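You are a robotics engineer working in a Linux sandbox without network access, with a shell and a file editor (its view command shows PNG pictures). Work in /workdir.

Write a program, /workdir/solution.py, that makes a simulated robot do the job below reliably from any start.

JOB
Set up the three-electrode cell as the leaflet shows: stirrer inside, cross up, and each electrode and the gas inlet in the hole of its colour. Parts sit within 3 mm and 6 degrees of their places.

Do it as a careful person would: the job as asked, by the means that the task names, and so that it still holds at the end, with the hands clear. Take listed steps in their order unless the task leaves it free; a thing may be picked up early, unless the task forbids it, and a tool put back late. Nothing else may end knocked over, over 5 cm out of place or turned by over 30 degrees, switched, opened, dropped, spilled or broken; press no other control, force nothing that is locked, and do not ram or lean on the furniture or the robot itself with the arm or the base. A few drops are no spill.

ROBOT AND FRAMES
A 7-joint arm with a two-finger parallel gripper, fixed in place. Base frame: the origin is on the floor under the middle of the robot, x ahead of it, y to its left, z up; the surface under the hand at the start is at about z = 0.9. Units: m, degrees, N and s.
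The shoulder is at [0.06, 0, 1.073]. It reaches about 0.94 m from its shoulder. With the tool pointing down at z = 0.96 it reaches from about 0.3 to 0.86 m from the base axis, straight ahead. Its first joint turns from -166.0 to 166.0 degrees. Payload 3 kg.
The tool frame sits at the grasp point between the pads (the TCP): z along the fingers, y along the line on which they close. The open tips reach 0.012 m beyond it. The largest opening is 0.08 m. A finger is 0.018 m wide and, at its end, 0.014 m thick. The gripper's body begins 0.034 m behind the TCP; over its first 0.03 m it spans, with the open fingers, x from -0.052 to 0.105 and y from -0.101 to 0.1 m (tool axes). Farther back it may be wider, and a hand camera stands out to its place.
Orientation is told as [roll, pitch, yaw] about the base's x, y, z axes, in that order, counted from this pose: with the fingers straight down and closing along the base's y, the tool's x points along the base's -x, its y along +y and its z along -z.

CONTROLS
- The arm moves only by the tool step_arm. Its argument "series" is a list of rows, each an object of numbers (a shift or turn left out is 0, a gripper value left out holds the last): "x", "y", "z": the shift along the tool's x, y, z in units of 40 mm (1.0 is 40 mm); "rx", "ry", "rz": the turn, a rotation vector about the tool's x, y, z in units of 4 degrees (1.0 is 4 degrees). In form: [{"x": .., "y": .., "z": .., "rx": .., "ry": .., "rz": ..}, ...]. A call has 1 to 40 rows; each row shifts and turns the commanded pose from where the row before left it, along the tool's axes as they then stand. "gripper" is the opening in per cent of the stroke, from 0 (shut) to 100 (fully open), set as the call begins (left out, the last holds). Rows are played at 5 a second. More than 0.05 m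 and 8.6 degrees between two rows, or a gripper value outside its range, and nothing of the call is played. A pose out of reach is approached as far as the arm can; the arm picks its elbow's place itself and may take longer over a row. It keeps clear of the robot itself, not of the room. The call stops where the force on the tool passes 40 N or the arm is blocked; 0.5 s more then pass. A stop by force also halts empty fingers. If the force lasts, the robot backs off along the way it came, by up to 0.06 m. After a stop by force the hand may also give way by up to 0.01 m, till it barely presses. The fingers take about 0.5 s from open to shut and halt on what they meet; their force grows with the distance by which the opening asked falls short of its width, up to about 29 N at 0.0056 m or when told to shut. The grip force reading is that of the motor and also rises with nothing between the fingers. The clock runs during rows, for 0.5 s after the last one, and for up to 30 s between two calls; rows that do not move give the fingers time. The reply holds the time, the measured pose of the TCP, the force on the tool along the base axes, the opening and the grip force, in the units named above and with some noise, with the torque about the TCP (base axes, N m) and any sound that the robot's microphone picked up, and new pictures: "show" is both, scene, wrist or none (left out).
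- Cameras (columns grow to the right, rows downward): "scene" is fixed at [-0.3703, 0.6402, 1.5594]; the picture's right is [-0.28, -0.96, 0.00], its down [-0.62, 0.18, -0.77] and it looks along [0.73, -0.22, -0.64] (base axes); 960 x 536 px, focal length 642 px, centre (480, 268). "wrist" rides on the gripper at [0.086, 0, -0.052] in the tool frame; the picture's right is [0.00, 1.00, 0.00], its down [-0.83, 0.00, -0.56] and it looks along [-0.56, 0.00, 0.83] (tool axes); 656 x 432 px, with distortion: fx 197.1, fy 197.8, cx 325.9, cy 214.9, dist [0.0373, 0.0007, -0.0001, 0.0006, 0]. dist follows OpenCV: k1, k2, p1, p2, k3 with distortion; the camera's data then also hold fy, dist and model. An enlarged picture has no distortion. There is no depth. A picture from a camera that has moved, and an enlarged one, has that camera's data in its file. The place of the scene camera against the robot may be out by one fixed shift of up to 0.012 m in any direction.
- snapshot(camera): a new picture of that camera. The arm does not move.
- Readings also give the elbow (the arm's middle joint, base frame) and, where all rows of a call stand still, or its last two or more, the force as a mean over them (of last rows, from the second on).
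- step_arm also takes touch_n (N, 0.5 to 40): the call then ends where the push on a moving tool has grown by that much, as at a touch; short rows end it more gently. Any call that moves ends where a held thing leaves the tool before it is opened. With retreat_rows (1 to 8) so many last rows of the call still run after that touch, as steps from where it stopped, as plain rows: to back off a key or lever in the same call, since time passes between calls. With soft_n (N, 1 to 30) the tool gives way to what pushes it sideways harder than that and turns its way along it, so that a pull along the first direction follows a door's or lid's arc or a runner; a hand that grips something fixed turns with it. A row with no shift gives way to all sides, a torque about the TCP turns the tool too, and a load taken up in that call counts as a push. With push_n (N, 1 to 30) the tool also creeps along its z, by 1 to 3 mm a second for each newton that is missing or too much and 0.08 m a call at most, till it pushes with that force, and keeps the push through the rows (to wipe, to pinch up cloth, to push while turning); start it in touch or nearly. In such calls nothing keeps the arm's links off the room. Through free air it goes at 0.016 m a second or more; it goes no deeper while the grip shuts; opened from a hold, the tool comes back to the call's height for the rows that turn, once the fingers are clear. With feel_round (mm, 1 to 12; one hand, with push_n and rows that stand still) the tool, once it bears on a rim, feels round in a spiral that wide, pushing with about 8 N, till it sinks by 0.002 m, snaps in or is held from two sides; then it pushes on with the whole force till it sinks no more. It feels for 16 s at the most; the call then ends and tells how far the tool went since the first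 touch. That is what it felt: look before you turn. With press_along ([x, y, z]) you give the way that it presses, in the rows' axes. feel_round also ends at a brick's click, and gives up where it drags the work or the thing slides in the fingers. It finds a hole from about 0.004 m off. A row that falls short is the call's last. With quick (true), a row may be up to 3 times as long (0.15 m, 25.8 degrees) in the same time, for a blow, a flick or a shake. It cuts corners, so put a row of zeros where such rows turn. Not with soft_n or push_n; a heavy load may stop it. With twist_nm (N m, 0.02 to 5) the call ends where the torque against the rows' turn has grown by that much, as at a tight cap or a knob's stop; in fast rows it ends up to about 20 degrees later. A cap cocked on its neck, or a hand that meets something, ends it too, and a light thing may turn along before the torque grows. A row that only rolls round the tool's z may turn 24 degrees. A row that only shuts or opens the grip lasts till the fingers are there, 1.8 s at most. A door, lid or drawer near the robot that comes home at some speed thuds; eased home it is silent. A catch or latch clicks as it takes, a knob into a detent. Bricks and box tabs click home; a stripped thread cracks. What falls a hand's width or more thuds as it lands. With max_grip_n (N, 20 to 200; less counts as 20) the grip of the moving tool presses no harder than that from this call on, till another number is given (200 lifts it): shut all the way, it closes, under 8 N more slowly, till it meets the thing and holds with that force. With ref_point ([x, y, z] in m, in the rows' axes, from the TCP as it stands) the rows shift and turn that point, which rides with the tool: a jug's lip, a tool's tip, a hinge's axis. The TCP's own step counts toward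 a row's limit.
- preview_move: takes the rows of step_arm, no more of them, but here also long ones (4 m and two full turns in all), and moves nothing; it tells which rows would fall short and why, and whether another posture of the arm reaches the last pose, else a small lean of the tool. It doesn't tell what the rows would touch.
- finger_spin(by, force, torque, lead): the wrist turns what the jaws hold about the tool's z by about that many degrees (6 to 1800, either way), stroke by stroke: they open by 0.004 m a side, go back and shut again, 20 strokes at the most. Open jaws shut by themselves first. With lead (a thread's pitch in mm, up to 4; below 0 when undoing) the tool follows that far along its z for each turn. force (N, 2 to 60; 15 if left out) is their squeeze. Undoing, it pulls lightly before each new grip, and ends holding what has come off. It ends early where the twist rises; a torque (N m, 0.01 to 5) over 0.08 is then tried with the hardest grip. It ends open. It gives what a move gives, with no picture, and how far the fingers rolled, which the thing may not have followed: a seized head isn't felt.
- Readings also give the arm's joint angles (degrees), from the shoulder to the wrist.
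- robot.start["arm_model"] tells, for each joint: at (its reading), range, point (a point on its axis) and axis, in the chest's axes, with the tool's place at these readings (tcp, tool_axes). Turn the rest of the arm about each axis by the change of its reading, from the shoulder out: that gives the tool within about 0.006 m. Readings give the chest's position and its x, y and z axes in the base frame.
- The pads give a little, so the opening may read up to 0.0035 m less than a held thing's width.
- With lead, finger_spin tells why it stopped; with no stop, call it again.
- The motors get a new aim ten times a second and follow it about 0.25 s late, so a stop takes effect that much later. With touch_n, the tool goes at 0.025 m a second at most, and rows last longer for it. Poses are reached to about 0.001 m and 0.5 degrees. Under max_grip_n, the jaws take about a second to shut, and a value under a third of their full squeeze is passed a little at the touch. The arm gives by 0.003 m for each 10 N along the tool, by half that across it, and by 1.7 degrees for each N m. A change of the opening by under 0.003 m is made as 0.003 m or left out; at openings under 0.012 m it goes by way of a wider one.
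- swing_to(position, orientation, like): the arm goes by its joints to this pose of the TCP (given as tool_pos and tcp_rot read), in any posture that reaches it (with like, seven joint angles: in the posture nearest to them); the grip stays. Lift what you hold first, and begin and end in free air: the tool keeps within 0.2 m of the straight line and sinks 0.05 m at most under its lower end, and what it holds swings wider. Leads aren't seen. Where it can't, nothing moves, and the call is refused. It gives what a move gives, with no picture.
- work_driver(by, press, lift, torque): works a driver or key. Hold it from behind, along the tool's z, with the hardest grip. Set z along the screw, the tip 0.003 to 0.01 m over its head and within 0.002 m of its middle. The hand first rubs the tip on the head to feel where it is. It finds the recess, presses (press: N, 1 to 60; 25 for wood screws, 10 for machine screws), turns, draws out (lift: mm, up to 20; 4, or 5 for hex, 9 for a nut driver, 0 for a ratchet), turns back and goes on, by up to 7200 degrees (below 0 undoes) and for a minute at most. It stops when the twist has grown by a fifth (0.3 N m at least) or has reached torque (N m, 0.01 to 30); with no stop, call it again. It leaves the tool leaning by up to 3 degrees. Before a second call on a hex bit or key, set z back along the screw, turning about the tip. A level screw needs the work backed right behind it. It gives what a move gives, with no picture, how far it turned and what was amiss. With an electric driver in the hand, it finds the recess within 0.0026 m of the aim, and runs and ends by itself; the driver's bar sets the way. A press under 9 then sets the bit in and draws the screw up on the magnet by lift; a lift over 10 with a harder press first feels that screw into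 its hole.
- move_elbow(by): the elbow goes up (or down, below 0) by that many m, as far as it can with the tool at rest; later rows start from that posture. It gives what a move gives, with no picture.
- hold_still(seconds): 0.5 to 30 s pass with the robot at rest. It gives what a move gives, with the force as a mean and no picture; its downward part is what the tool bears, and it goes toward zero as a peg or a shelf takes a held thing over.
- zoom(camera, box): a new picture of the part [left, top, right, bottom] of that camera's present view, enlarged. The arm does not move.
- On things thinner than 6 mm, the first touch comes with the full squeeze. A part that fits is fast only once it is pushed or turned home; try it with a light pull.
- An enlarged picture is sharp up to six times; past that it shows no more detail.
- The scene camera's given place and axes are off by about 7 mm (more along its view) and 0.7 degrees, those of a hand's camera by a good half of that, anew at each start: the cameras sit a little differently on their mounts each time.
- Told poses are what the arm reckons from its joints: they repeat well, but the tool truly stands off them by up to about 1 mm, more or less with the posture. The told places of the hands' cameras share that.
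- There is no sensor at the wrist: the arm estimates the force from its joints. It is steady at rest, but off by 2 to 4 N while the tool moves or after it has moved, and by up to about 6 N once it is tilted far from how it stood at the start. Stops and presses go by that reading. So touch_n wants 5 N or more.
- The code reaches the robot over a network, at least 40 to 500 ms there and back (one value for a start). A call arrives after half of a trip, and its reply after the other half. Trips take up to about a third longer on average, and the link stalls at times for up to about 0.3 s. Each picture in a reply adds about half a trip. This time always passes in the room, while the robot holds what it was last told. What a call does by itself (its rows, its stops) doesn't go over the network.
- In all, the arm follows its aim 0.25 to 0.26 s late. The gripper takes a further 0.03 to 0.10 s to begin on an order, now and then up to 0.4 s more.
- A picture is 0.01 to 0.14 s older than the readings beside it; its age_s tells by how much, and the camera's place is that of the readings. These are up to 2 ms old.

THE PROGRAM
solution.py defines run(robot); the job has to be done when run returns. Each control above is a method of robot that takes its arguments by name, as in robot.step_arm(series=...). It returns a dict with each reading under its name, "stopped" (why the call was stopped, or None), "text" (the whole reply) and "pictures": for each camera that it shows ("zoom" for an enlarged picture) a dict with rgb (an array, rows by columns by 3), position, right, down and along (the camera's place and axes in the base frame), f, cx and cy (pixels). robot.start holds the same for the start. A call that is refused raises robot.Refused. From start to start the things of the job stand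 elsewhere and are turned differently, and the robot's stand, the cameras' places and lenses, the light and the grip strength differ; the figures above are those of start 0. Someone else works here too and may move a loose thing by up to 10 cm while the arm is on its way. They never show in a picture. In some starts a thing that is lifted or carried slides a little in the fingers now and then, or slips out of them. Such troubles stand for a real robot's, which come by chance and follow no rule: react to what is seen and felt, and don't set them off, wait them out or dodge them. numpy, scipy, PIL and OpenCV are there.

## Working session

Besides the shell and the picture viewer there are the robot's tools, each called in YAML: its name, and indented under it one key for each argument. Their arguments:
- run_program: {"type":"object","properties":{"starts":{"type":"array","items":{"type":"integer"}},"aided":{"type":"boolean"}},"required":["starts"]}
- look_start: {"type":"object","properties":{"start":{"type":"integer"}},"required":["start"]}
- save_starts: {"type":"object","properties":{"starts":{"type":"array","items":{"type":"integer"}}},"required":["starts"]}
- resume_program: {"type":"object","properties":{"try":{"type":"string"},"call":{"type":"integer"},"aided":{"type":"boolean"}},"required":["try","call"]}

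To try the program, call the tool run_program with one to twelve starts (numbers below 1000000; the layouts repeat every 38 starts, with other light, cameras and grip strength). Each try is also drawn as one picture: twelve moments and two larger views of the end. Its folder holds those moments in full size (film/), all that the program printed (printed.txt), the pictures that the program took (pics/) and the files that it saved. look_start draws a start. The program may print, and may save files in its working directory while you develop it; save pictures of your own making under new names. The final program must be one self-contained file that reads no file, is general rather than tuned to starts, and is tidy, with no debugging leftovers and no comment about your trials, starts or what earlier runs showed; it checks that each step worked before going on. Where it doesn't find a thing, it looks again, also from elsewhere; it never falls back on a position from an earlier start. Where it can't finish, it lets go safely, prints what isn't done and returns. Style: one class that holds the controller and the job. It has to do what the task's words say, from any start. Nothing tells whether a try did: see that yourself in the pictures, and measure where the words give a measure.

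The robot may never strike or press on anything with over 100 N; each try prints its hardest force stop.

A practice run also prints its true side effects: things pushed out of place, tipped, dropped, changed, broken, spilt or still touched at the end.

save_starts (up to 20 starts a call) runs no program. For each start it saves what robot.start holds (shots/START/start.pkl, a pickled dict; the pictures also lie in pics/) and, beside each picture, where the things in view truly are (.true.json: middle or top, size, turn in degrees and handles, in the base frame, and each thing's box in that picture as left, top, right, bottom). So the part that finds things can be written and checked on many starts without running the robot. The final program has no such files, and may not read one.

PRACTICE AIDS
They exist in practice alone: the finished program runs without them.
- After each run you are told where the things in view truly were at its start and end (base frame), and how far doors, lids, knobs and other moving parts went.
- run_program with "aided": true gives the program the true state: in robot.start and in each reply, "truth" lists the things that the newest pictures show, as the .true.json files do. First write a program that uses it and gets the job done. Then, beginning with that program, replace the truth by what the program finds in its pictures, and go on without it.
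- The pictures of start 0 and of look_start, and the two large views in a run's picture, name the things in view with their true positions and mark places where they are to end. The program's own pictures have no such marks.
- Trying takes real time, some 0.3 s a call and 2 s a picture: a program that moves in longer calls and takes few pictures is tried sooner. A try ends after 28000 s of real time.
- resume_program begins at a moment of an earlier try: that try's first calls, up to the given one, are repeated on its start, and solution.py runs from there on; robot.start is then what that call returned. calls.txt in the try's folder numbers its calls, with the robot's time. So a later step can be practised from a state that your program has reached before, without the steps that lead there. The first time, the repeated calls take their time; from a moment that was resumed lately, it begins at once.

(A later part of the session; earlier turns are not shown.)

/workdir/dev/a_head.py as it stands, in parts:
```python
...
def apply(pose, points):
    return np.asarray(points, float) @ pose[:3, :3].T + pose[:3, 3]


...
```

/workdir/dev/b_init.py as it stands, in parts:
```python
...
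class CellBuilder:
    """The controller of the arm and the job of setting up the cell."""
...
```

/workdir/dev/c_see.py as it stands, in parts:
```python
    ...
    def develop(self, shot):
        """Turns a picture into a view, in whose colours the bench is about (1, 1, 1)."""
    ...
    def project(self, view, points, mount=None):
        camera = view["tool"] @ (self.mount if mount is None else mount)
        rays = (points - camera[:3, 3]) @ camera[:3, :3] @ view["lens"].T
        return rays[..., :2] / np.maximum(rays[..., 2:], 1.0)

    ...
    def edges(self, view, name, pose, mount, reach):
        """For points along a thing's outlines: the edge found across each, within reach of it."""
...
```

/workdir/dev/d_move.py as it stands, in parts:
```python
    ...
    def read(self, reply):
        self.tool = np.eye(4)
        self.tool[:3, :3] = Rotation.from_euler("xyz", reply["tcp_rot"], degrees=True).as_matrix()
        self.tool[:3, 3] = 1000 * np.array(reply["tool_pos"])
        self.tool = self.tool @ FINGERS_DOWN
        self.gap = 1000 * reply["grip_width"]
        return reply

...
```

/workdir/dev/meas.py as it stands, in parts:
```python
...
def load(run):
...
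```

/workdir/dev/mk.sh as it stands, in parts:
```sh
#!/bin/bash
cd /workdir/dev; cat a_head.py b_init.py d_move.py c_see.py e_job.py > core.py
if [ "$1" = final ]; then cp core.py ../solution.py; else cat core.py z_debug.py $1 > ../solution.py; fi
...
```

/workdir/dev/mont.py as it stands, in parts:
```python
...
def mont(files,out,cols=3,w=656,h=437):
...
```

run_program:
  starts: [0]
  aided: true

```text
start 0: the program ran to its end; ended at 218 s after 135 calls; force stops 0; side effects: none; picture: runs/011_start0/film.png
truly, at the start (base frame, m): cell stand middle [0.325, 0.544, 0.957], turned -52.0 degrees; glass cell middle [0.112, 0.605, 0.93], turned 64.0 degrees; stirrer disc middle [0.071, 0.702, 0.907], turned 132.0 degrees; cell lid middle [0.284, 0.706, 0.909], turned 8.0 degrees; reference electrode middle [0.423, 0.42, 0.953], turned -73.0 degrees; working electrode middle [0.434, 0.382, 0.953], turned -73.0 degrees; gas inlet middle [0.446, 0.343, 0.954], turned -73.0 degrees; counter electrode middle [0.457, 0.305, 0.953], turned -73.0 degrees; electrode holder middle [0.44, 0.363, 0.93], turned -73.0 degrees
truly, at the end (base frame, m): cell stand middle [0.325, 0.544, 0.957], turned -52.0 degrees; glass cell middle [0.32, 0.539, 0.96], turned 152.0 degrees; stirrer disc middle [0.319, 0.538, 0.94], turned 125.0 degrees; cell lid middle [0.332, 0.549, 0.992], turned -51.0 degrees; reference electrode middle [0.423, 0.42, 0.953], turned -73.0 degrees; working electrode middle [0.434, 0.382, 0.953], turned -73.0 degrees; gas inlet middle [0.446, 0.343, 0.954], turned -73.0 degrees; counter electrode middle [0.457, 0.305, 0.953], turned -73.0 degrees
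the glass is not where it was
the stirrer is not where it was
there is no room to grip the gas inlet
there is no room to grip the gas inlet
there is no room to grip the gas inlet
there is no room to grip the gas inlet
there is no room to grip the gas inlet
there is no room to grip the gas inlet
there is no room to grip the gas inlet
done: ['glass', 'stirrer', 'lid']
cpu 33 t 218 calls 135
```

```bash
cd /workdir; f=$(find runs/011_start0 -name log.txt); echo $f; cut -c1-230 $f | head -190
```

```text
runs/011_start0/log.txt
  #1 t1 rows 3  [ 281.7  314.8 1254.7] [0.0, 0.0, 0.0] F [-0.6, -0.2, 0.4] w 0.0801 0.2  err [ 0.   0.7 -0.3] [0. 0. 0.]
  #2 t4 rows 10  [ 363.2  391.3 1293. ] [-0.2, -10.0, 52.2] F [-2.4, -0.3, -2.2] w 0.0801 0.0  err [ 0.5 -0.6  0.2] [-0.2  0.   0.1]
leaflet ?
spot stand [3] ERR -0.7 -1.1 0.0 a0.1 lean 0.0/0
  #4 t9 rows 12  [ 364.4  542.2 1103.8] [0.1, 14.9, 4.1] F [-1.2, -0.3, -0.3] w 0.0801 0.1  err [-0.7 -0.1 -0.3] [ 0.2  0.1 -0.2]
  #6 t12 rows 12  [ 237.9  577.3 1101.2] [0.2, 0.3, 64.7] F [-1.3, 1.5, -1.0] w 0.0801 0.0  err [-0.1  0.4  1.2] [ 0.2 -0.3  0.4]
  #8 t15 rows 6  [ 399.1  498.8 1100.1] [-0.1, -0.3, 64.2] F [-1.5, 1.0, 0.4] w 0.0801 0.1  err [-1.1 -0.3  0.1] [-0.1  0.3 -0.1]
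  #10 t16 rows 4  [ 298.6  495.2 1061.9] [0.2, -19.9, 64.3] F [0.3, 0.5, -0.2] w 0.0801 0.0  err [0.1 0.6 0.3] [ 0.2 -0.1 -0. ]
  #12 t21 rows 17  [ 318.4  539.4 1069.3] [0.0, 0.1, 154.5] F [-0.4, 0.8, -0.7] w 0.0801 0.1  err [ 0.6  0.6 -0.7] [-0.  -0.1  0.2]
  #14 t25 rows 16  [ 304.8  510.8 1077.2] [0.1, 12.1, -115.6] F [1.6, -0.1, -1.2] w 0.0801 0.1  err [-0.2  0.5  0.5] [ 0.1 -0.1  0.1]
fit stand [5, 7, 9, 11, 13, 15] share 0.67 moved [0.8 0.6 0.6] ERR 0.0 -0.5 0.6 a0.0 lean 0.0/0
mount [1.8 0.  5.7] [ 0.03 -0.16  0.  ] bench 900.55
  #16 t32 rows 29  [ 305.   504.3 1278.5] [0.1, 2.8, 64.2] F [-0.6, -0.2, -1.1] w 0.0801 0.1  err [-0.2  1.   0.7] [ 0.1  0.2 -0.1]
spot glass [17, 18, 19, 20] ERR 0.3 0.4 0.6 lean 0.0/0
spot stirrer [17, 18, 19, 20] ERR 1.6 0.9 0.6 a0.3 lean 0.0/0
spot lid [17, 18, 19, 20] ERR 1.0 1.1 -1.8 a-0.2 lean 0.4/0
spot yellow [17, 18, 19, 20] ERR 0.5 -0.5 -1.2 lean 0.3/0
spot blue [17, 18, 19, 20] ERR 0.8 -0.2 -1.8 lean 0.6/0
spot red [17, 18, 19, 20] ERR 1.7 -1.5 -2.4 lean 1.1/0
spot green [17, 18, 19, 20] ERR 1.7 -1.1 -2.6 lean 0.8/0
===== glass
grip glass r 608 roll 15 slant 0 (80, True) room 75.6
  #21 t45 rows 10  [  37.6  591.  1040.5] [0.2, 0.1, 100.3] F [-0.5, -0.7, -0.3] w 0.0801 0.0  err [-1.1 -1.1 -0.1] [ 0.2 -0.1  0.3]
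  #22 t47 rows 4 {'gripper': 100.0} [  37.8  591.1 1040.5] [0.2, 0.0, 100.2] F [-0.4, -0.6, -0.4] w 0.0801 0.1 mean force: [-0.49, -0.61, -0.29]
spot glass [23] ERR None
PRINT the glass is not where it was
  #24 t48 rows 4 {'gripper': 100.0} [  37.8  591.1 1040.5] [0.2, 0.0, 100.2] F [-0.4, -0.5, -0.4] w 0.0801 0.1 mean force: [-0.46, -0.59, -0.3]
  #25 t50 rows 7  [  38.   591.6 1100.2] [0.2, 0.0, 100.2] F [-1.5, 0.0, -1.6] w 0.0801 0.0  err [ 0.5  0.3 -0.3] [ 0. -0.  0.]
===== glass
  #26 t53 rows 9  [ 303.4  504.4 1279. ] [-0.1, 3.3, 64.3] F [0.1, 0.2, -0.5] w 0.0801 0.0  err [-0.8 -0.5  1.1] [-0.1 -0.3 -0. ]
spot glass [27, 28, 29, 30] ERR -0.2 0.4 0.6 lean 0.0/0
grip glass r 608 roll 15 slant 0 (80, True) room 75.9
  #31 t61 rows 10  [  38.4  594.3 1039.5] [-0.2, -0.1, 99.7] F [-1.7, -1.3, 0.0] w 0.0801 0.1  err [ 1.8  0.8 -1.1] [-0.2  0.1 -0.3]
  #32 t63 rows 4 {'gripper': 100.0} [  39.2  594.3 1039.7] [-0.2, -0.1, 99.7] F [-1.8, -1.2, -0.1] w 0.0801 0.1 mean force: [-1.82, -1.23, -0.16]
spot glass [33] ERR -0.3 -0.6 0.6 lean 0.0/0
grip glass r 607 roll 15 slant 0 (80, True) room 75.4
  #34 t64 rows 3  [ 111.3  604.9 1020.7] [-0.1, 0.0, 100.3] F [-2.1, -1.3, 0.0] w 0.0801 0.1  err [ 0.6 -0.3  0.1] [-0.1  0.   0.3]
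spot glass [35] ERR -0.7 -0.5 0.6 lean 0.0/0
fit glass [33, 35] share 0.54 moved [ 0.2  1.1 -1.2] ERR -0.4 0.0 0.2 lean 0.9/0
  #36 t66 rows 4 {'gripper': 100.0} [ 111.2  604.9 1020.7] [-0.1, 0.0, 100.3] F [-2.0, -1.1, 0.0] w 0.0801 0.0 mean force: [-2.04, -1.21, 0.05]
  #37 t68 rows 5  [111.6 603.4 976.8] [0.0, -1.0, 99.8] F [-0.9, 0.3, 1.6] w 0.0801 0.0  err [-0.5  0.2 -0.4] [ 0.3  0.1 -0.2]
  #38 t69 rows 2  [111.5 603.4 976.8] [-0.5, -0.7, 99.8] F [-0.7, 0.3, 0.9] w 0.0801 0.1  err [-0.4  0.1 -0.4] [-0.2 -0.2 -0.2]
  #39 t70 rows 2  [110.6 604.4 977.8] [-0.5, -0.7, 100.3] F [-1.0, -0.7, 0.3] w 0.0801 0.1  err [ 0.7 -0.6  0.6] [-0.2 -0.2  0.3]
  #40 t71 rows 2  [111.2 603.8 976.7] [0.0, -1.0, 99.8] F [-0.9, -0.7, 0.3] w 0.0801 0.0  err [ 0.  -0.1 -0.5] [ 0.3  0.1 -0.2]
  #41 t72 rows 2  [111.3 603.7 977.8] [-0.5, -0.7, 100.3] F [-0.7, -0.5, 0.2] w 0.0801 0.0  err [-0.1 -0.   0.6] [-0.2 -0.2  0.3]
  #42 t74 rows 8 {'touch_n': 7.0} [111.7 604.2 950.5] [-0.5, -0.7, 99.8] F [-0.7, 0.6, 0.4] w 0.0801 0.1  err [-0.1  0.3  0.3] [-0.2 -0.2 -0.2]
  #43 t76 rows 4 {'gripper': 0.0} [111.4 603.8 950.5] [-0.4, -1.2, 99.9] F [-0.6, 0.5, -0.3] w 0.0577 29.2 mean force: [-0.63, 0.66, 0.07]
  #44 t78 rows 4  [111.7 604.1 980.3] [-0.4, -1.2, 99.8] F [-1.5, 0.5, -1.7] w 0.0577 28.7  err [ 0.2  0.3 -0.2] [-0.  -0.  -0.1]
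  #45 t81 rows 14  [ 320.6  540.  1076. ] [0.2, -0.4, -172.4] F [-0.9, 0.2, -0.9] w 0.0577 29.3  err [-0.8  0.7  0.2] [ 0.3  0.1 -0.3]
fit stand [46] share 0.95 moved [ 0.2 -0.1  0. ] ERR 0.2 -0.5 0.6 a0.0 lean 0.0/0
fit glass [47] share 0.64 moved [-0.2 -0.8  0.1] ERR -0.1 -0.1 0.8 lean 0.8/1
in hand glass [-0.5  0.8 50.2] change [-0.3  0.8 -0.1] [-0.5  0.2 -0. ]
  #48 t84 rows 9  [ 320.4  539.2 1000.2] [-0.9, -0.5, -171.9] F [-0.4, 0.3, -0.8] w 0.0577 29.2  err [ 0.2 -0.3  0.4] [-0.3  0.   0.2]
  #49 t85 rows 2  [ 320.4  540.4 1000.1] [-0.2, -0.3, -172.0] F [-0.9, 0.6, -0.7] w 0.0577 29.1  err [-0.   0.8  0.3] [ 0.4 -0.2  0.1]
  #50 t86 rows 2  [320.8 539.4 999.6] [-0.9, -0.5, -171.9] F [-0.8, 0.2, -0.8] w 0.0577 28.3  err [-0.3 -0.2 -0.2] [-0.3  0.   0.2]
  #51 t87 rows 2  [320.8 539.3 999.6] [-0.9, -0.5, -172.0] F [-0.5, -0.1, -0.6] w 0.0577 28.9  err [-0.3 -0.3 -0.2] [-0.3  0.   0.1]
  #52 t88 rows 2  [319.7 539.3 999.4] [-0.4, -0.8, -172.0] F [-0.3, 0.6, -0.7] w 0.0577 29.0  err [ 0.8 -0.2 -0.4] [0.2 0.3 0.1]
  #53 t90 rows 7 {'touch_n': 7.0} [320.4 539.5 980.6] [-0.7, -0.5, -171.9] F [-3.4, -0.1, 3.6] w 0.0577 29.2  err [ 0.1 -0.   1.8] [-0.1  0.   0.2]
  #54 t92 rows 4 {'gripper': 90.37499999999997} [320.5 539.3 979.3] [-0.7, -0.5, -172.4] F [-0.9, 1.0, 1.4] w 0.0728 0.0 mean force: [-1.22, 0.83, 1.7]
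  #55 t94 rows 6  [ 320.7  539.5 1029.1] [-0.6, -0.5, -172.4] F [-1.6, 0.4, -1.1] w 0.0728 0.0  err [-0.2  0.2 -0.2] [ 0.1  0.  -0. ]
  #56 t98 rows 19  [ 320.1  537.7 1088.6] [-0.2, -0.2, 64.4] F [-1.6, -0.1, -2.0] w 0.0728 0.0  err [ 0.4 -0.  -0.8] [-0.2  0.2  0.1]
spot glass [57] ERR -0.5 -0.0 0.6 lean 0.0/0
===== stirrer
grip stirrer r 703 roll -2 slant 0 (30, True) room 47.8
  #58 t102 rows 10  [  -3.2  705.7 1012.1] [0.2, 0.0, 87.3] F [-1.9, -1.2, 0.4] w 0.0728 0.1  err [-0.8 -0.8 -0.3] [ 0.2 -0.   0. ]
  #59 t103 rows 4 {'gripper': 100.0} [  -2.9  705.7 1012.1] [0.2, -0.1, 87.3] F [-1.9, -1.2, 0.1] w 0.0798 0.1 mean force: [-1.9, -1.24, 0.16]
spot stirrer [60] ERR None
PRINT the stirrer is not where it was
  #61 t105 rows 4 {'gripper': 100.0} [  -2.9  705.7 1012.1] [0.2, -0.1, 87.3] F [-1.8, -1.2, 0.2] w 0.0798 0.0 mean force: [-1.88, -1.24, 0.19]
  #62 t107 rows 6  [  -3.   705.5 1071.6] [0.2, -0.1, 87.3] F [-1.3, 0.6, -1.8] w 0.0798 0.1  err [-0.2 -0.1 -0.5] [ 0.  0. -0.]
===== stirrer
  #63 t110 rows 12  [ 303.9  506.2 1280.4] [-0.2, 3.1, 64.3] F [-1.6, 0.3, 0.0] w 0.0798 0.1  err [ 0.9 -0.9  2.6] [-0.2 -0.1  0. ]
spot stirrer [64, 65, 66, 67] ERR 0.8 1.2 0.6 a0.8 lean 0.0/0
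grip stirrer r 703 roll -1 slant 0 (30, True) room 47.8
  #68 t117 rows 12  [  -2.8  705.6 1011.2] [-0.1, 0.3, 87.8] F [-1.0, 0.9, -0.1] w 0.0798 0.1  err [-0.4  0.3 -1.2] [-0.1 -0.3 -0. ]
  #69 t119 rows 4 {'gripper': 100.0} [  -2.5  705.6 1011.3] [-0.1, 0.3, 87.8] F [-0.9, 0.8, -0.3] w 0.0798 0.1 mean force: [-0.95, 0.83, -0.2]
spot stirrer [70] ERR -0.4 -0.6 0.6 a0.6 lean 0.0/0
grip stirrer r 701 roll -2 slant 0 (30, True) room 47.8
  #71 t120 rows 3  [ 70.6 701.3 992.6] [0.2, -0.4, 87.8] F [-1.8, 0.7, -0.7] w 0.0798 0.0  err [-0.1 -0.   0.2] [0.2 0.4 0.2]
spot stirrer [72] ERR -0.2 -0.3 0.6 a0.4 lean 0.0/0
fit stirrer [70, 72] share 0.69 moved [-0.1 -0.3  0.1] ERR -0.4 -0.5 0.7 a0.5 lean 0.1/0
  #73 t123 rows 4 {'gripper': 37.5} [ 70.1 701.3 992.7] [0.1, -0.3, 87.8] F [-1.9, 0.7, -0.5] w 0.0297 0.1 mean force: [-1.91, 0.71, -0.6]
  #74 t125 rows 7  [ 70.9 701.  930.8] [-0.4, -0.1, 87.3] F [-1.2, 1.3, 0.1] w 0.0297 0.0  err [-0.4  0.4  0.1] [-0.3  0.1 -0.2]
  #75 t126 rows 2  [ 70.1 702.  930.4] [0.1, 0.1, 87.7] F [-0.5, 1.1, 0.4] w 0.0297 0.1  err [ 0.5 -0.5 -0.3] [ 0.2 -0.1  0.2]
  #76 t127 rows 2  [ 71.2 701.6 930.6] [0.1, 0.0, 87.7] F [-0.7, 0.9, 0.5] w 0.0297 0.0  err [ 0.2  0.6 -0.1] [ 0.2 -0.   0.2]
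  #77 t128 rows 2  [ 69.9 701.2 930.7] [-0.4, 0.2, 87.2] F [-0.5, 1.2, 0.6] w 0.0297 0.2  err [-0.3 -0.7  0. ] [-0.3 -0.2 -0.3]
  #78 t129 rows 2  [ 71.  701.8 930.6] [-0.2, -0.2, 87.5] F [-0.4, 1.0, 0.8] w 0.0297 0.1  err [ 0.4  0.4 -0.1] [-0.1  0.2  0. ]
  #79 t130 rows 4 {'touch_n': 7.0} [ 70.7 700.9 923. ] [-0.2, -0.2, 87.5] F [-0.8, 1.1, 1.5] w 0.0297 0.0  err [-0.5  0.1  0.5] [-0.1  0.2  0. ]
  #80 t132 rows 4 {'gripper': 0.0} [ 70.6 700.9 923. ] [-0.2, -0.2, 87.5] F [-0.8, 1.0, 1.3] w 0.015 28.9 mean force: [-0.75, 1.05, 1.4]
  #81 t133 rows 4  [ 70.7 701.1 952.2] [-0.2, -0.2, 87.5] F [-1.2, 0.9, -0.6] w 0.015 29.2  err [ 0.2  0.1 -0.8] [ 0. -0.  0.]
  #82 t137 rows 12  [ 320.1  538.7 1051.4] [0.2, -0.1, 83.2] F [-1.5, 1.1, -0.2] w 0.015 29.2  err [0.1 0.5 0.5] [ 0.3 -0.1  0.2]
fit stand [83] share 0.88 moved [-0.7 -0.3  0. ] ERR -0.5 -0.8 0.6 a-0.0 lean 0.0/0
fit stirrer [84] share 0.39 moved [ 0.3  1.6 -0.6] ERR 0.4 0.9 0.5 a3.3 lean 0.4/0
in hand stirrer [-2.1 -0.1 22.9] change [-1.7 -0.1  0.6] [-0.   0.2 -3.1]
  #85 t139 rows 4  [ 318.5  537.1 1022.2] [-0.1, -0.5, 80.0] F [-1.3, 0.7, 1.1] w 0.015 28.9  err [ 0.5 -0.  -0.3] [-0.   0.1  0.1]
  #86 t140 rows 2  [ 318.3  536.6 1023.2] [-0.1, -0.5, 79.5] F [-1.5, 1.4, 0.5] w 0.015 28.7  err [-0.  -0.1  0.7] [-0.   0.1 -0.4]
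  #87 t141 rows 2  [ 318.3  536.7 1021.7] [-0.1, 0.0, 80.0] F [-1.9, 0.9, 0.3] w 0.015 29.4  err [ 0.1 -0.2 -0.8] [-0.  -0.4  0.1]
  #88 t142 rows 2  [ 319.1  536.2 1022.5] [-0.1, -0.4, 80.0] F [-2.6, 1.4, -0.4] w 0.015 28.9  err [-0.3  0.7  0. ] [-0.   0.   0.1]
  #89 t143 rows 2  [ 318.   536.4 1022.4] [-0.1, -0.5, 80.0] F [-1.8, 1.2, -0.4] w 0.015 28.9  err [-0.3 -0.4 -0.1] [-0.   0.1  0.1]
  #90 t146 rows 10 {'touch_n': 7.0} [318.6 537.1 986.7] [-0.1, -0.5, 80.0] F [-0.3, 0.7, 0.7] w 0.015 28.6  err [0.5 0.1 0.2] [-0.   0.1  0.1]
  #91 t147 rows 4 {'gripper': 22.750000000000004} [318.6 537.1 986.7] [-0.1, -0.5, 80.0] F [-0.6, 0.8, 0.8] w 0.0182 0.1 mean force: [-0.46, 0.68, 0.94]
  #92 t149 rows 7  [ 318.6  537.2 1046.8] [-0.1, -0.5, 80.0] F [-0.5, 0.6, -1.1] w 0.0182 0.0  err [ 0.1 -0.   0.1] [-0.  0. -0.]
  #93 t150 rows 4  [ 348.5  597.4 1068. ] [-0.1, 0.1, 64.1] F [-0.8, -0.2, -0.7] w 0.0182 0.0  err [-0.2  0.2 -0.2] [-0.1 -0.1 -0.2]
spot stirrer [94] ERR -0.7 -0.4 0.6 a-0.3 lean 0.0/0
===== lid
grip lid r 729 roll 6 slant 0 (80, True) room 24.2
  #95 t153 rows 6  [ 213.3  709.8 1008.2] [-0.2, 0.5, 77.6] F [-0.3, -0.2, 0.4] w 0.0182 0.1  err [ 0.3 -0.5 -0.3] [-0.1 -0.1 -0.2]
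  #96 t155 rows 4 {'gripper': 100.0} [ 213.6  709.7 1008.3] [-0.2, 0.4, 77.6] F [-0.3, -0.3, 0.2] w 0.0801 0.0 mean force: [-0.3, -0.29, 0.28]
spot lid [97] ERR -0.4 -1.1 0.5 a-0.3 lean 0.2/0
grip lid r 726 roll 6 slant 0 (80, True) room 28.0
  #98 t157 rows 3  [285.4 690.8 991.2] [-0.2, -0.1, 77.8] F [-0.6, 0.7, 0.5] w 0.0801 0.0  err [0.2 0.  0.2] [0.  0.1 0.1]
spot lid [99] ERR -0.5 -0.9 0.5 a-0.2 lean 0.1/0
fit lid [97, 99] share 1.00 moved [-0.  -0.  -0.2] ERR -0.6 -1.2 0.8 a-0.2 lean 0.2/0
  #100 t159 rows 4 {'gripper': 100.0} [285.2 690.9 991.3] [-0.2, -0.1, 77.8] F [-0.5, 0.8, 0.6] w 0.0801 0.2 mean force: [-0.64, 0.68, 0.52]
  #101 t160 rows 6  [285.  690.8 936.4] [-0.2, 0.0, 77.8] F [-1.6, 0.8, 0.4] w 0.0801 0.1  err [ 0.2 -0.4 -0.4] [-0.1  0.2  0. ]
  #102 t162 rows 2  [285.4 690.2 937.1] [0.3, 0.4, 77.8] F [-1.4, 0.9, 0.6] w 0.0801 0.1  err [-0.3  0.1  0.3] [ 0.4 -0.2  0. ]
  #103 t163 rows 2  [285.3 690.3 937.1] [-0.2, 0.4, 77.8] F [-1.5, 0.5, 0.8] w 0.0801 0.1  err [-0.3 -0.   0.3] [-0.1 -0.2  0. ]
  #104 t164 rows 2  [285.5 690.9 936.1] [-0.2, 0.0, 77.8] F [-1.9, 0.2, 0.8] w 0.0801 0.1  err [ 0.4  0.  -0.7] [-0.1  0.2  0. ]
  #105 t165 rows 2  [285.5 690.9 937.1] [-0.2, -0.1, 77.8] F [-1.5, 0.3, -0.1] w 0.0801 0.0  err [0.4 0.  0.3] [-0.1  0.3  0. ]
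  #106 t166 rows 5 {'touch_n': 7.0} [285.4 690.4 921.5] [0.3, 0.4, 77.8] F [-1.3, -0.5, 0.7] w 0.0801 0.1  err [-0.1  0.   0.2] [ 0.4 -0.2  0. ]
  #107 t168 rows 4 {'gripper': 0.0} [285.3 690.3 921.3] [0.3, 0.4, 77.8] F [-1.3, -0.2, 0.6] w 0.0584 28.8 mean force: [-1.4, -0.37, 0.62]
  #108 t169 rows 4  [285.5 689.9 952.2] [0.3, 0.4, 77.8] F [-1.3, 0.4, -3.1] w 0.0584 29.1  err [-0.4  0.3  0.9] [ 0. -0.  0.]
  #109 t174 rows 19  [ 318.7  538.2 1045.1] [0.4, 0.2, 18.3] F [-1.1, -0.6, -0.7] w 0.0584 28.8  err [-0.3  0.4 -0.9] [0.  0.  0.3]
fit stand [110] share 0.63 moved [0.3 0.2 0. ] ERR -0.2 -0.6 0.6 a-0.0 lean 0.0/0
fit lid [111] share 1.00 moved [ 0.1  0.4 -0.2] ERR -0.6 -0.3 0.4 a0.3 lean 0.2/0
in hand lid [-0.5  0.3 20.7] change [-0.2  0.3  0.2] [ 0.  -0.2 -0. ]
  #112 t176 rows 3  [ 318.9  539.1 1033. ] [0.4, 0.2, 17.7] F [-1.6, -0.2, 0.7] w 0.0584 29.3  err [-0.  -0.6 -0.2] [ 0.   0.2 -0.3]
  #113 t177 rows 2  [ 318.6  539.3 1034. ] [0.4, 0.2, 17.8] F [-1.7, -0.1, 0.4] w 0.0584 28.8  err [-0.3 -0.9  0.8] [ 0.   0.2 -0.2]
  #114 t178 rows 2  [ 319.7  538.  1033.5] [0.3, 0.9, 18.3] F [-1.9, -0.1, -0.3] w 0.0584 29.3  err [0.4 0.7 0.3] [-0.1 -0.5  0.3]
  #115 t179 rows 2  [ 319.4  537.9 1033.2] [0.4, 0.3, 17.8] F [-1.7, 0.5, -0.5] w 0.0584 29.0  err [ 0.1  0.7 -0. ] [ 0.   0.1 -0.2]
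  #116 t180 rows 2  [ 318.4  539.3 1032.5] [0.4, 0.3, 18.2] F [-1.8, 0.3, 0.0] w 0.0584 28.8  err [-0.4 -0.9 -0.7] [0.  0.1 0.2]
  #117 t182 rows 9 {'touch_n': 7.0} [ 319.3  539.  1004.3] [0.3, 0.4, 18.2] F [-0.7, 0.1, 3.8] w 0.0584 28.5  err [ 0.3 -0.4  2.1] [-0.1 -0.   0.2]
  #118 t184 rows 4 {'gripper': 87.5} [ 319.4  538.8 1002.9] [0.3, 0.4, 18.2] F [-1.5, 0.5, 0.8] w 0.0703 0.1 mean force: [-1.37, 0.38, 1.3]
  #119 t186 rows 7  [ 319.3  538.6 1062.3] [0.4, 0.4, 18.2] F [-0.8, 0.4, -0.2] w 0.0703 0.1  err [-0.2  0.2 -0.6] [ 0.1  0.  -0. ]
  #120 t188 rows 8  [ 319.4  537.3 1101.9] [0.1, 0.1, 64.1] F [-0.3, 0.2, -0.8] w 0.0703 0.1  err [-0.1 -0.2  0.5] [ 0.1 -0.1 -0.2]
spot lid [121] ERR -1.1 -0.6 0.7 a-0.6 lean 0.1/0
fit lid [121] share 1.00 moved [0.3 0.2 0.1] ERR -1.1 -0.6 0.7 a-0.6 lean 0.1/0
===== yellow
PRINT there is no room to grip the gas inlet
  #122 t191 rows 4 {'gripper': 100.0} [ 319.3  537.4 1101.7] [0.1, 0.1, 64.0] F [-0.2, 0.4, -0.7] w 0.0801 0.1 mean force: [-0.33, 0.29, -0.78]
  #123 t193 rows 7  [ 319.1  537.4 1162.3] [0.1, 0.1, 64.0] F [-1.0, 0.3, -1.4] w 0.0801 0.1  err [-0.1 -0.2  0.6] [-0.  0. -0.]
===== yellow
PRINT there is no room to grip the gas inlet
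  #124 t196 rows 4 {'gripper': 100.0} [ 319.2  537.3 1162.2] [0.1, 0.1, 64.0] F [-1.2, 0.2, -1.4] w 0.0801 0.0 mean force: [-1.17, 0.16, -1.37]
  #125 t198 rows 7  [ 319.   537.3 1221.6] [0.1, 0.1, 64.0] F [-0.5, -0.2, -1.3] w 0.0801 0.1  err [-0.1 -0.2 -0.6] [-0.  0. -0.]
===== yellow
PRINT there is no room to grip the gas inlet
  #126 t200 rows 4 {'gripper': 100.0} [ 318.9  537.3 1221.8] [0.1, 0.1, 64.0] F [-0.6, -0.2, -1.5] w 0.0801 0.2 mean force: [-0.66, -0.21, -1.4]
  #127 t202 rows 7  [ 319.5  536.7 1281.6] [0.1, 0.1, 64.0] F [-2.0, 0.8, -0.7] w 0.0801 0.0  err [-0.3  0.8 -0.2] [-0.  0. -0.]
===== yellow
PRINT there is no room to grip the gas inlet
  #128 t205 rows 4 {'gripper': 100.0} [ 319.5  536.7 1281.6] [0.1, 0.1, 64.0] F [-2.1, 1.0, -0.7] w 0.0801 0.1 mean force: [-2.11, 0.81, -0.74]
  #129 t207 rows 7  [ 318.9  537.3 1341.7] [0.1, 0.1, 64.0] F [-1.7, -0.2, -1.7] w 0.0801 0.0  err [ 0.3 -0.8  0.1] [-0.  0. -0.]
===== yellow
PRINT there is no room to grip the gas inlet
  #130 t210 rows 4 {'gripper': 100.0} [ 319.   537.3 1341.6] [0.1, 0.1, 64.0] F [-1.5, -0.4, -1.7] w 0.0801 0.1 mean force: [-1.5, -0.32, -1.79]
  #131 t211 rows 6  [ 318.5  536.3 1376.1] [0.1, 0.0, 64.0] F [-0.1, 1.3, 0.0] w 0.0801 0.1 out of reach, approached as far as the arm can: row 4 (row 4: the arm is stretched; short by 0.014 m and 0.0 degrees) err [ -1.2  -0.1 -25
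===== yellow
PRINT there is no room to grip the gas inlet
  #132 t214 rows 4 {'gripper': 100.0} [ 318.4  536.  1376.1] [0.1, 0.0, 64.0] F [-0.1, 1.4, -0.1] w 0.0801 0.1 mean force: [-0.25, 1.4, -0.19]
  #133 t215 rows 7  [ 318.2  535.  1376.8] [0.1, 0.0, 64.0] F [-1.1, 1.8, -0.1] w 0.0801 0.0 out of reach, approached as far as the arm can: row 1 (row 1: the arm is stretched; short by 0.009 m and 0.0 degrees) err [ -1.    0.3 -5
===== yellow
PRINT there is no room to grip the gas inlet
  #134 t217 rows 4 {'gripper': 100.0} [ 318.3  535.  1376.7] [0.1, 0.0, 64.0] F [-1.1, 2.0, -0.5] w 0.0801 0.1 mean force: [-1.11, 1.94, -0.35]
  #135 t218 rows 7  [ 318.1  534.7 1377.6] [0.1, 0.0, 64.0] F [-1.5, 1.1, -0.5] w 0.0801 0.0 out of reach, approached as far as the arm can: row 1 (row 1: the arm is stretched; short by 0.009 m and 0.0 degrees) err [ -0.4  -0.  -5
PRINT done: ['glass', 'stirrer', 'lid']
PRINT cpu 33 t 218 calls 135
```

```bash
cd /workdir; cat > dev/off.py <<'E'
import sys,types,time,os; sys.path.insert(0,'/workdir/dev')
import numpy as np, cv2, pickle, glob, json
os.system('cd /workdir/dev; cat a_head.py b_init.py d_move.py c_see.py e_job.py > core.py')
exec(compile(open('/workdir/dev/core.py').read(),'/workdir/dev/core.py','exec'))
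_d=open('/workdir/dev/z_debug.py').read(); exec(_d[:_d.index('LOG=[]')])
from mont import mont
_rb=types.SimpleNamespace(start=pickle.load(open('/workdir/shots/0/start.pkl','rb')))
class Run:
    def __init__(s,run):
        s.dir=f'/workdir/runs/{run}'; s.meta,s.fits=pickle.load(open(s.dir+'/views.pkl','rb')); s.meta={m['n']:m for m in s.meta}
        s.c=CellBuilder(_rb); last=list(s.meta.values())[-1]; s.c.mount=last['mount']; s.c.white=last['white']; s.c.bench=last['bench']; s.cache={}
        s.told=list(s.meta.values())[0]['mount']
    def view(s,n):
        m=s.meta[n]; c=s.c; c.tool=m['tool']; c.gap=m['gap']; c.poses=dict(m['poses']); c.held=m['held']; c.in_hand=m['in_hand']
        v=c.develop(dict(m['shot'],rgb=cv2.imread(glob.glob(f'{s.dir}/pics/{n:03d}_*.png')[0])[:,:,::-1])); v['n']=n; v['truth']=m['truth']; v['meta']=m
        return v
def overlay(c,v,name,pose,zoom=1,text=''):
    im=np.clip(v['rgb']*190,0,255).astype(np.uint8)[:,:,::-1].copy()
    im=cv2.resize(im,None,fx=zoom,fy=zoom,interpolation=cv2.INTER_CUBIC)
    if pose is not None:
        m,w=c.edges(v,name,pose,c.mount,1.6); uv=c.project(v,apply(pose,m[:,:3]))
        for u,a in zip(uv,m):
            ok=abs(a[7])<max(0.8,w/5) and a[8]
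            cv2.circle(im,tuple((((u+.5)*zoom-.5)*16).astype(int).tolist()),20,(0,255,0) if ok else (255,0,255),-1,cv2.LINE_AA,4)
    cv2.putText(im,f"{v.get('n','')} {text}",(4,20),0,0.7,(0,0,255),2)
    return im
E
cat > dev/ov.py <<'E'
# ov.py RUN cols n n n...   overlays of the last fit of each picture
exec(open('/workdir/dev/off.py').read())
r=Run(sys.argv[1]); ims=[]
for a in sys.argv[3:]:
    if '_' in a: r=Run(a); continue
    n=int(a); v=r.view(n); f=[f for f in r.fits if n in f[1]]
    ims.append(overlay(r.c,v,f[-1][0],f[-1][2],text=f'{f[-1][0]} {f[-1][4]:.2f}') if f else overlay(r.c,v,'',None))
cols=int(sys.argv[2]); w=min(656,1600//cols); mont(ims,'/tmp/m.png',cols,w,w*2//3)
E
python3 dev/ov.py 011_start0 3 23 33 35 47 60 72 84 94 110
```

```text
Traceback (most recent call last):
  File "/workdir/dev/ov.py", line 6, in <module>
    n=int(a); v=r.view(n); f=[f for f in r.fits if n in f[1]]
                ~~~~~~^^^
  File "<string>", line 15, in view
IndexError: list index out of range
```

View /tmp/m.png

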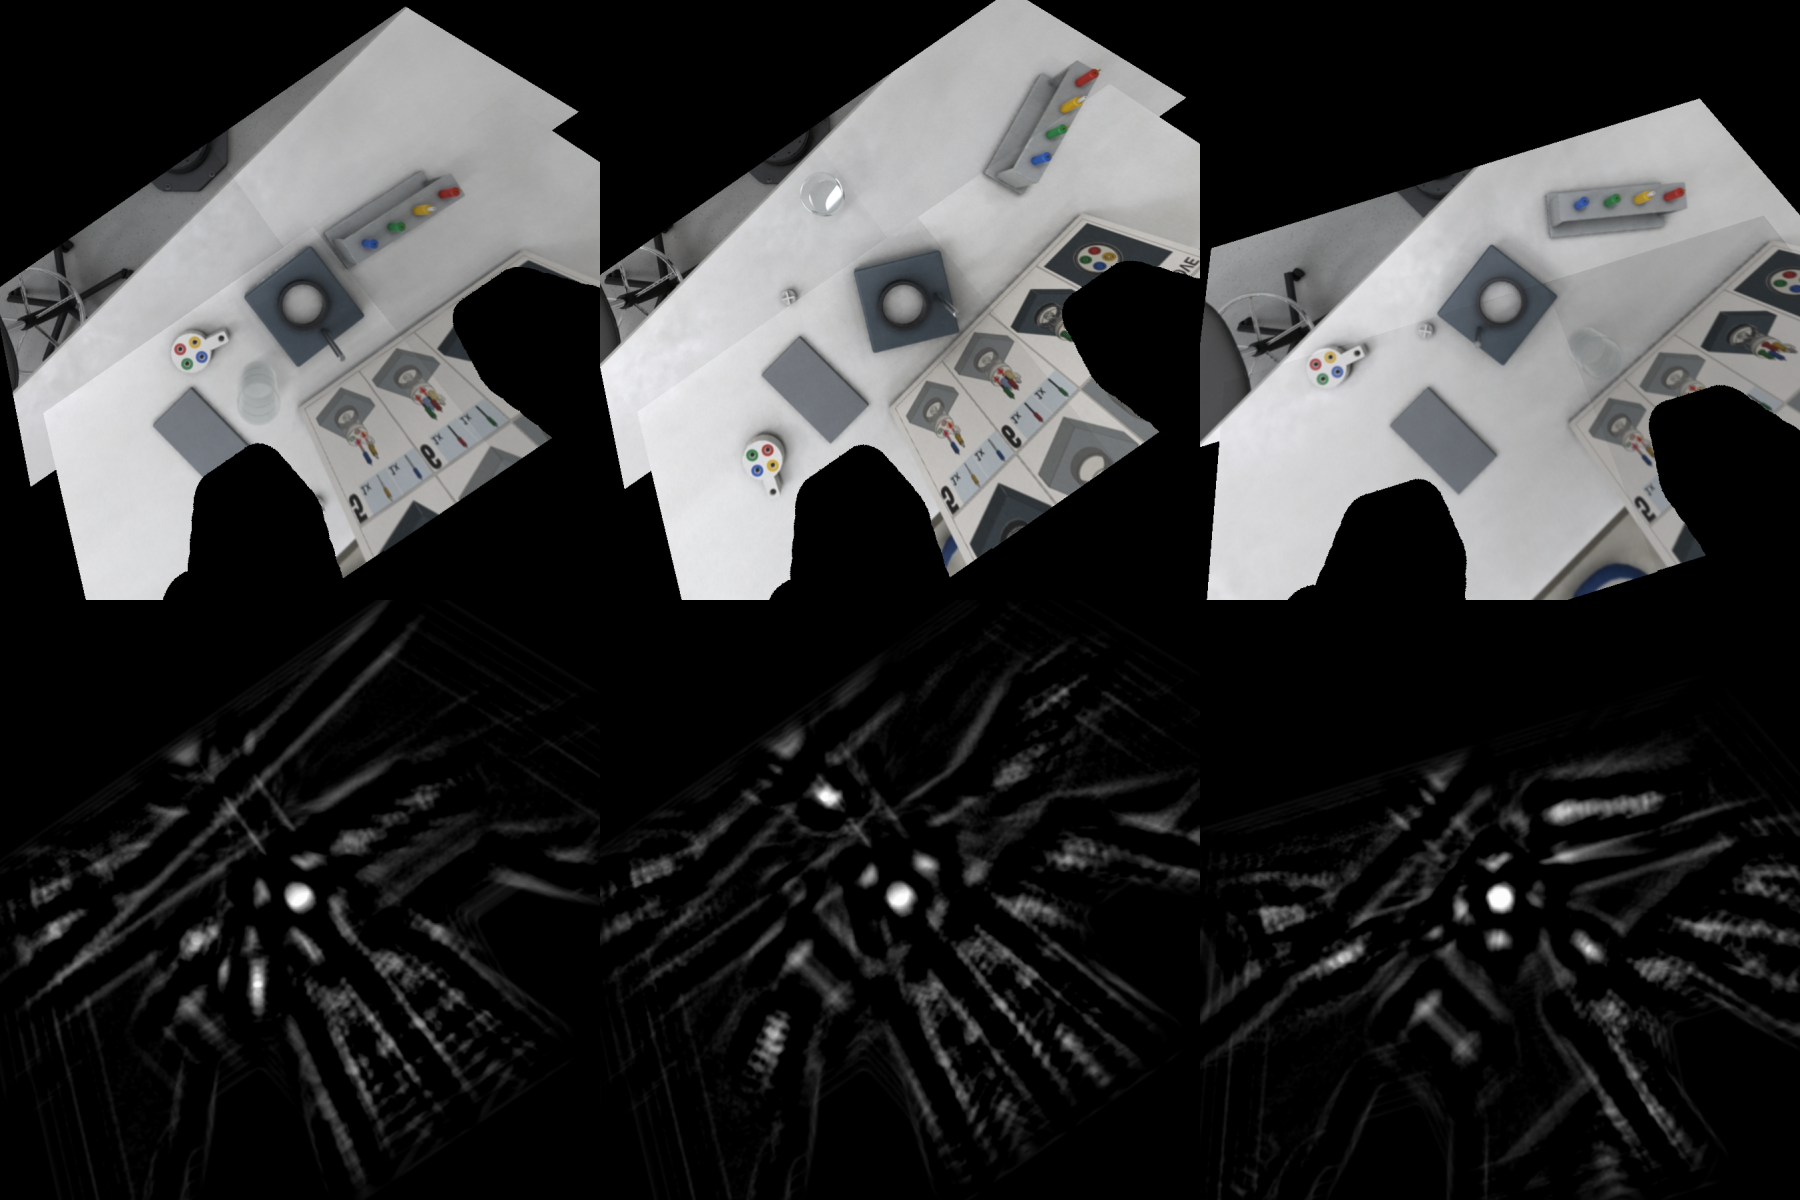

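```bash
cd /workdir; ls runs/011_start0/pics | grep png | tr '\n' ' '; ls runs/011_start0; du -sh runs; df -h . | tail -1
```

```text
000_scene.png 000_wrist.png 003_zoom.png 006_zoom.png 008_zoom.png 011_zoom.png 013_zoom.png 016_zoom.png 018_zoom.png 021_zoom.png 022_zoom.png 023_zoom.png 024_zoom.png 028_zoom.png 033_zoom.png 034_zoom.png 035_zoom.png 036_zoom.png 040_zoom.png 042_zoom.png 056_zoom.png 057_zoom.png 070_zoom.png 073_zoom.png 078_zoom.png 079_zoom.png 080_zoom.png 082_zoom.png 086_zoom.png 088_zoom.png 101_zoom.png 102_zoom.png 114_zoom.png 117_zoom.png 120_zoom.png 132_zoom.png 133_zoom.png 145_zoom.png calls.txt
film
film.png
log.txt
pics
printed.txt
solution.py
views.pkl
213M	runs
/dev/vda        252G  1.7G   80G   3% /
```

```bash
cd /workdir; python3 - <<'E'
s=open('dev/off.py').read()
s=s.replace("        s.told=","        s.files=dict(zip(s.meta,sorted(glob.glob(s.dir+'/pics/*_zoom.png'),key=lambda f:int(f.split('/')[-1].split('_')[0]))[-len(s.meta):]))\n        s.told=")
s=s.replace("glob.glob(f'{s.dir}/pics/{n:03d}_*.png')[0]","s.files[n]")
open('dev/off.py','w').write(s)
E
sed -n 1,8p runs/011_start0/calls.txt | cut -c1-150; python3 dev/ov.py 011_start0 3 23 33 35 47 60 72 84 94 110
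```

```text
1 1.2 s step_arm
2 3.9 s step_arm
3 4.0 s zoom
4 9.2 s step_arm
5 9.3 s zoom
6 12.5 s step_arm
7 12.6 s zoom
8 14.6 s step_arm
```

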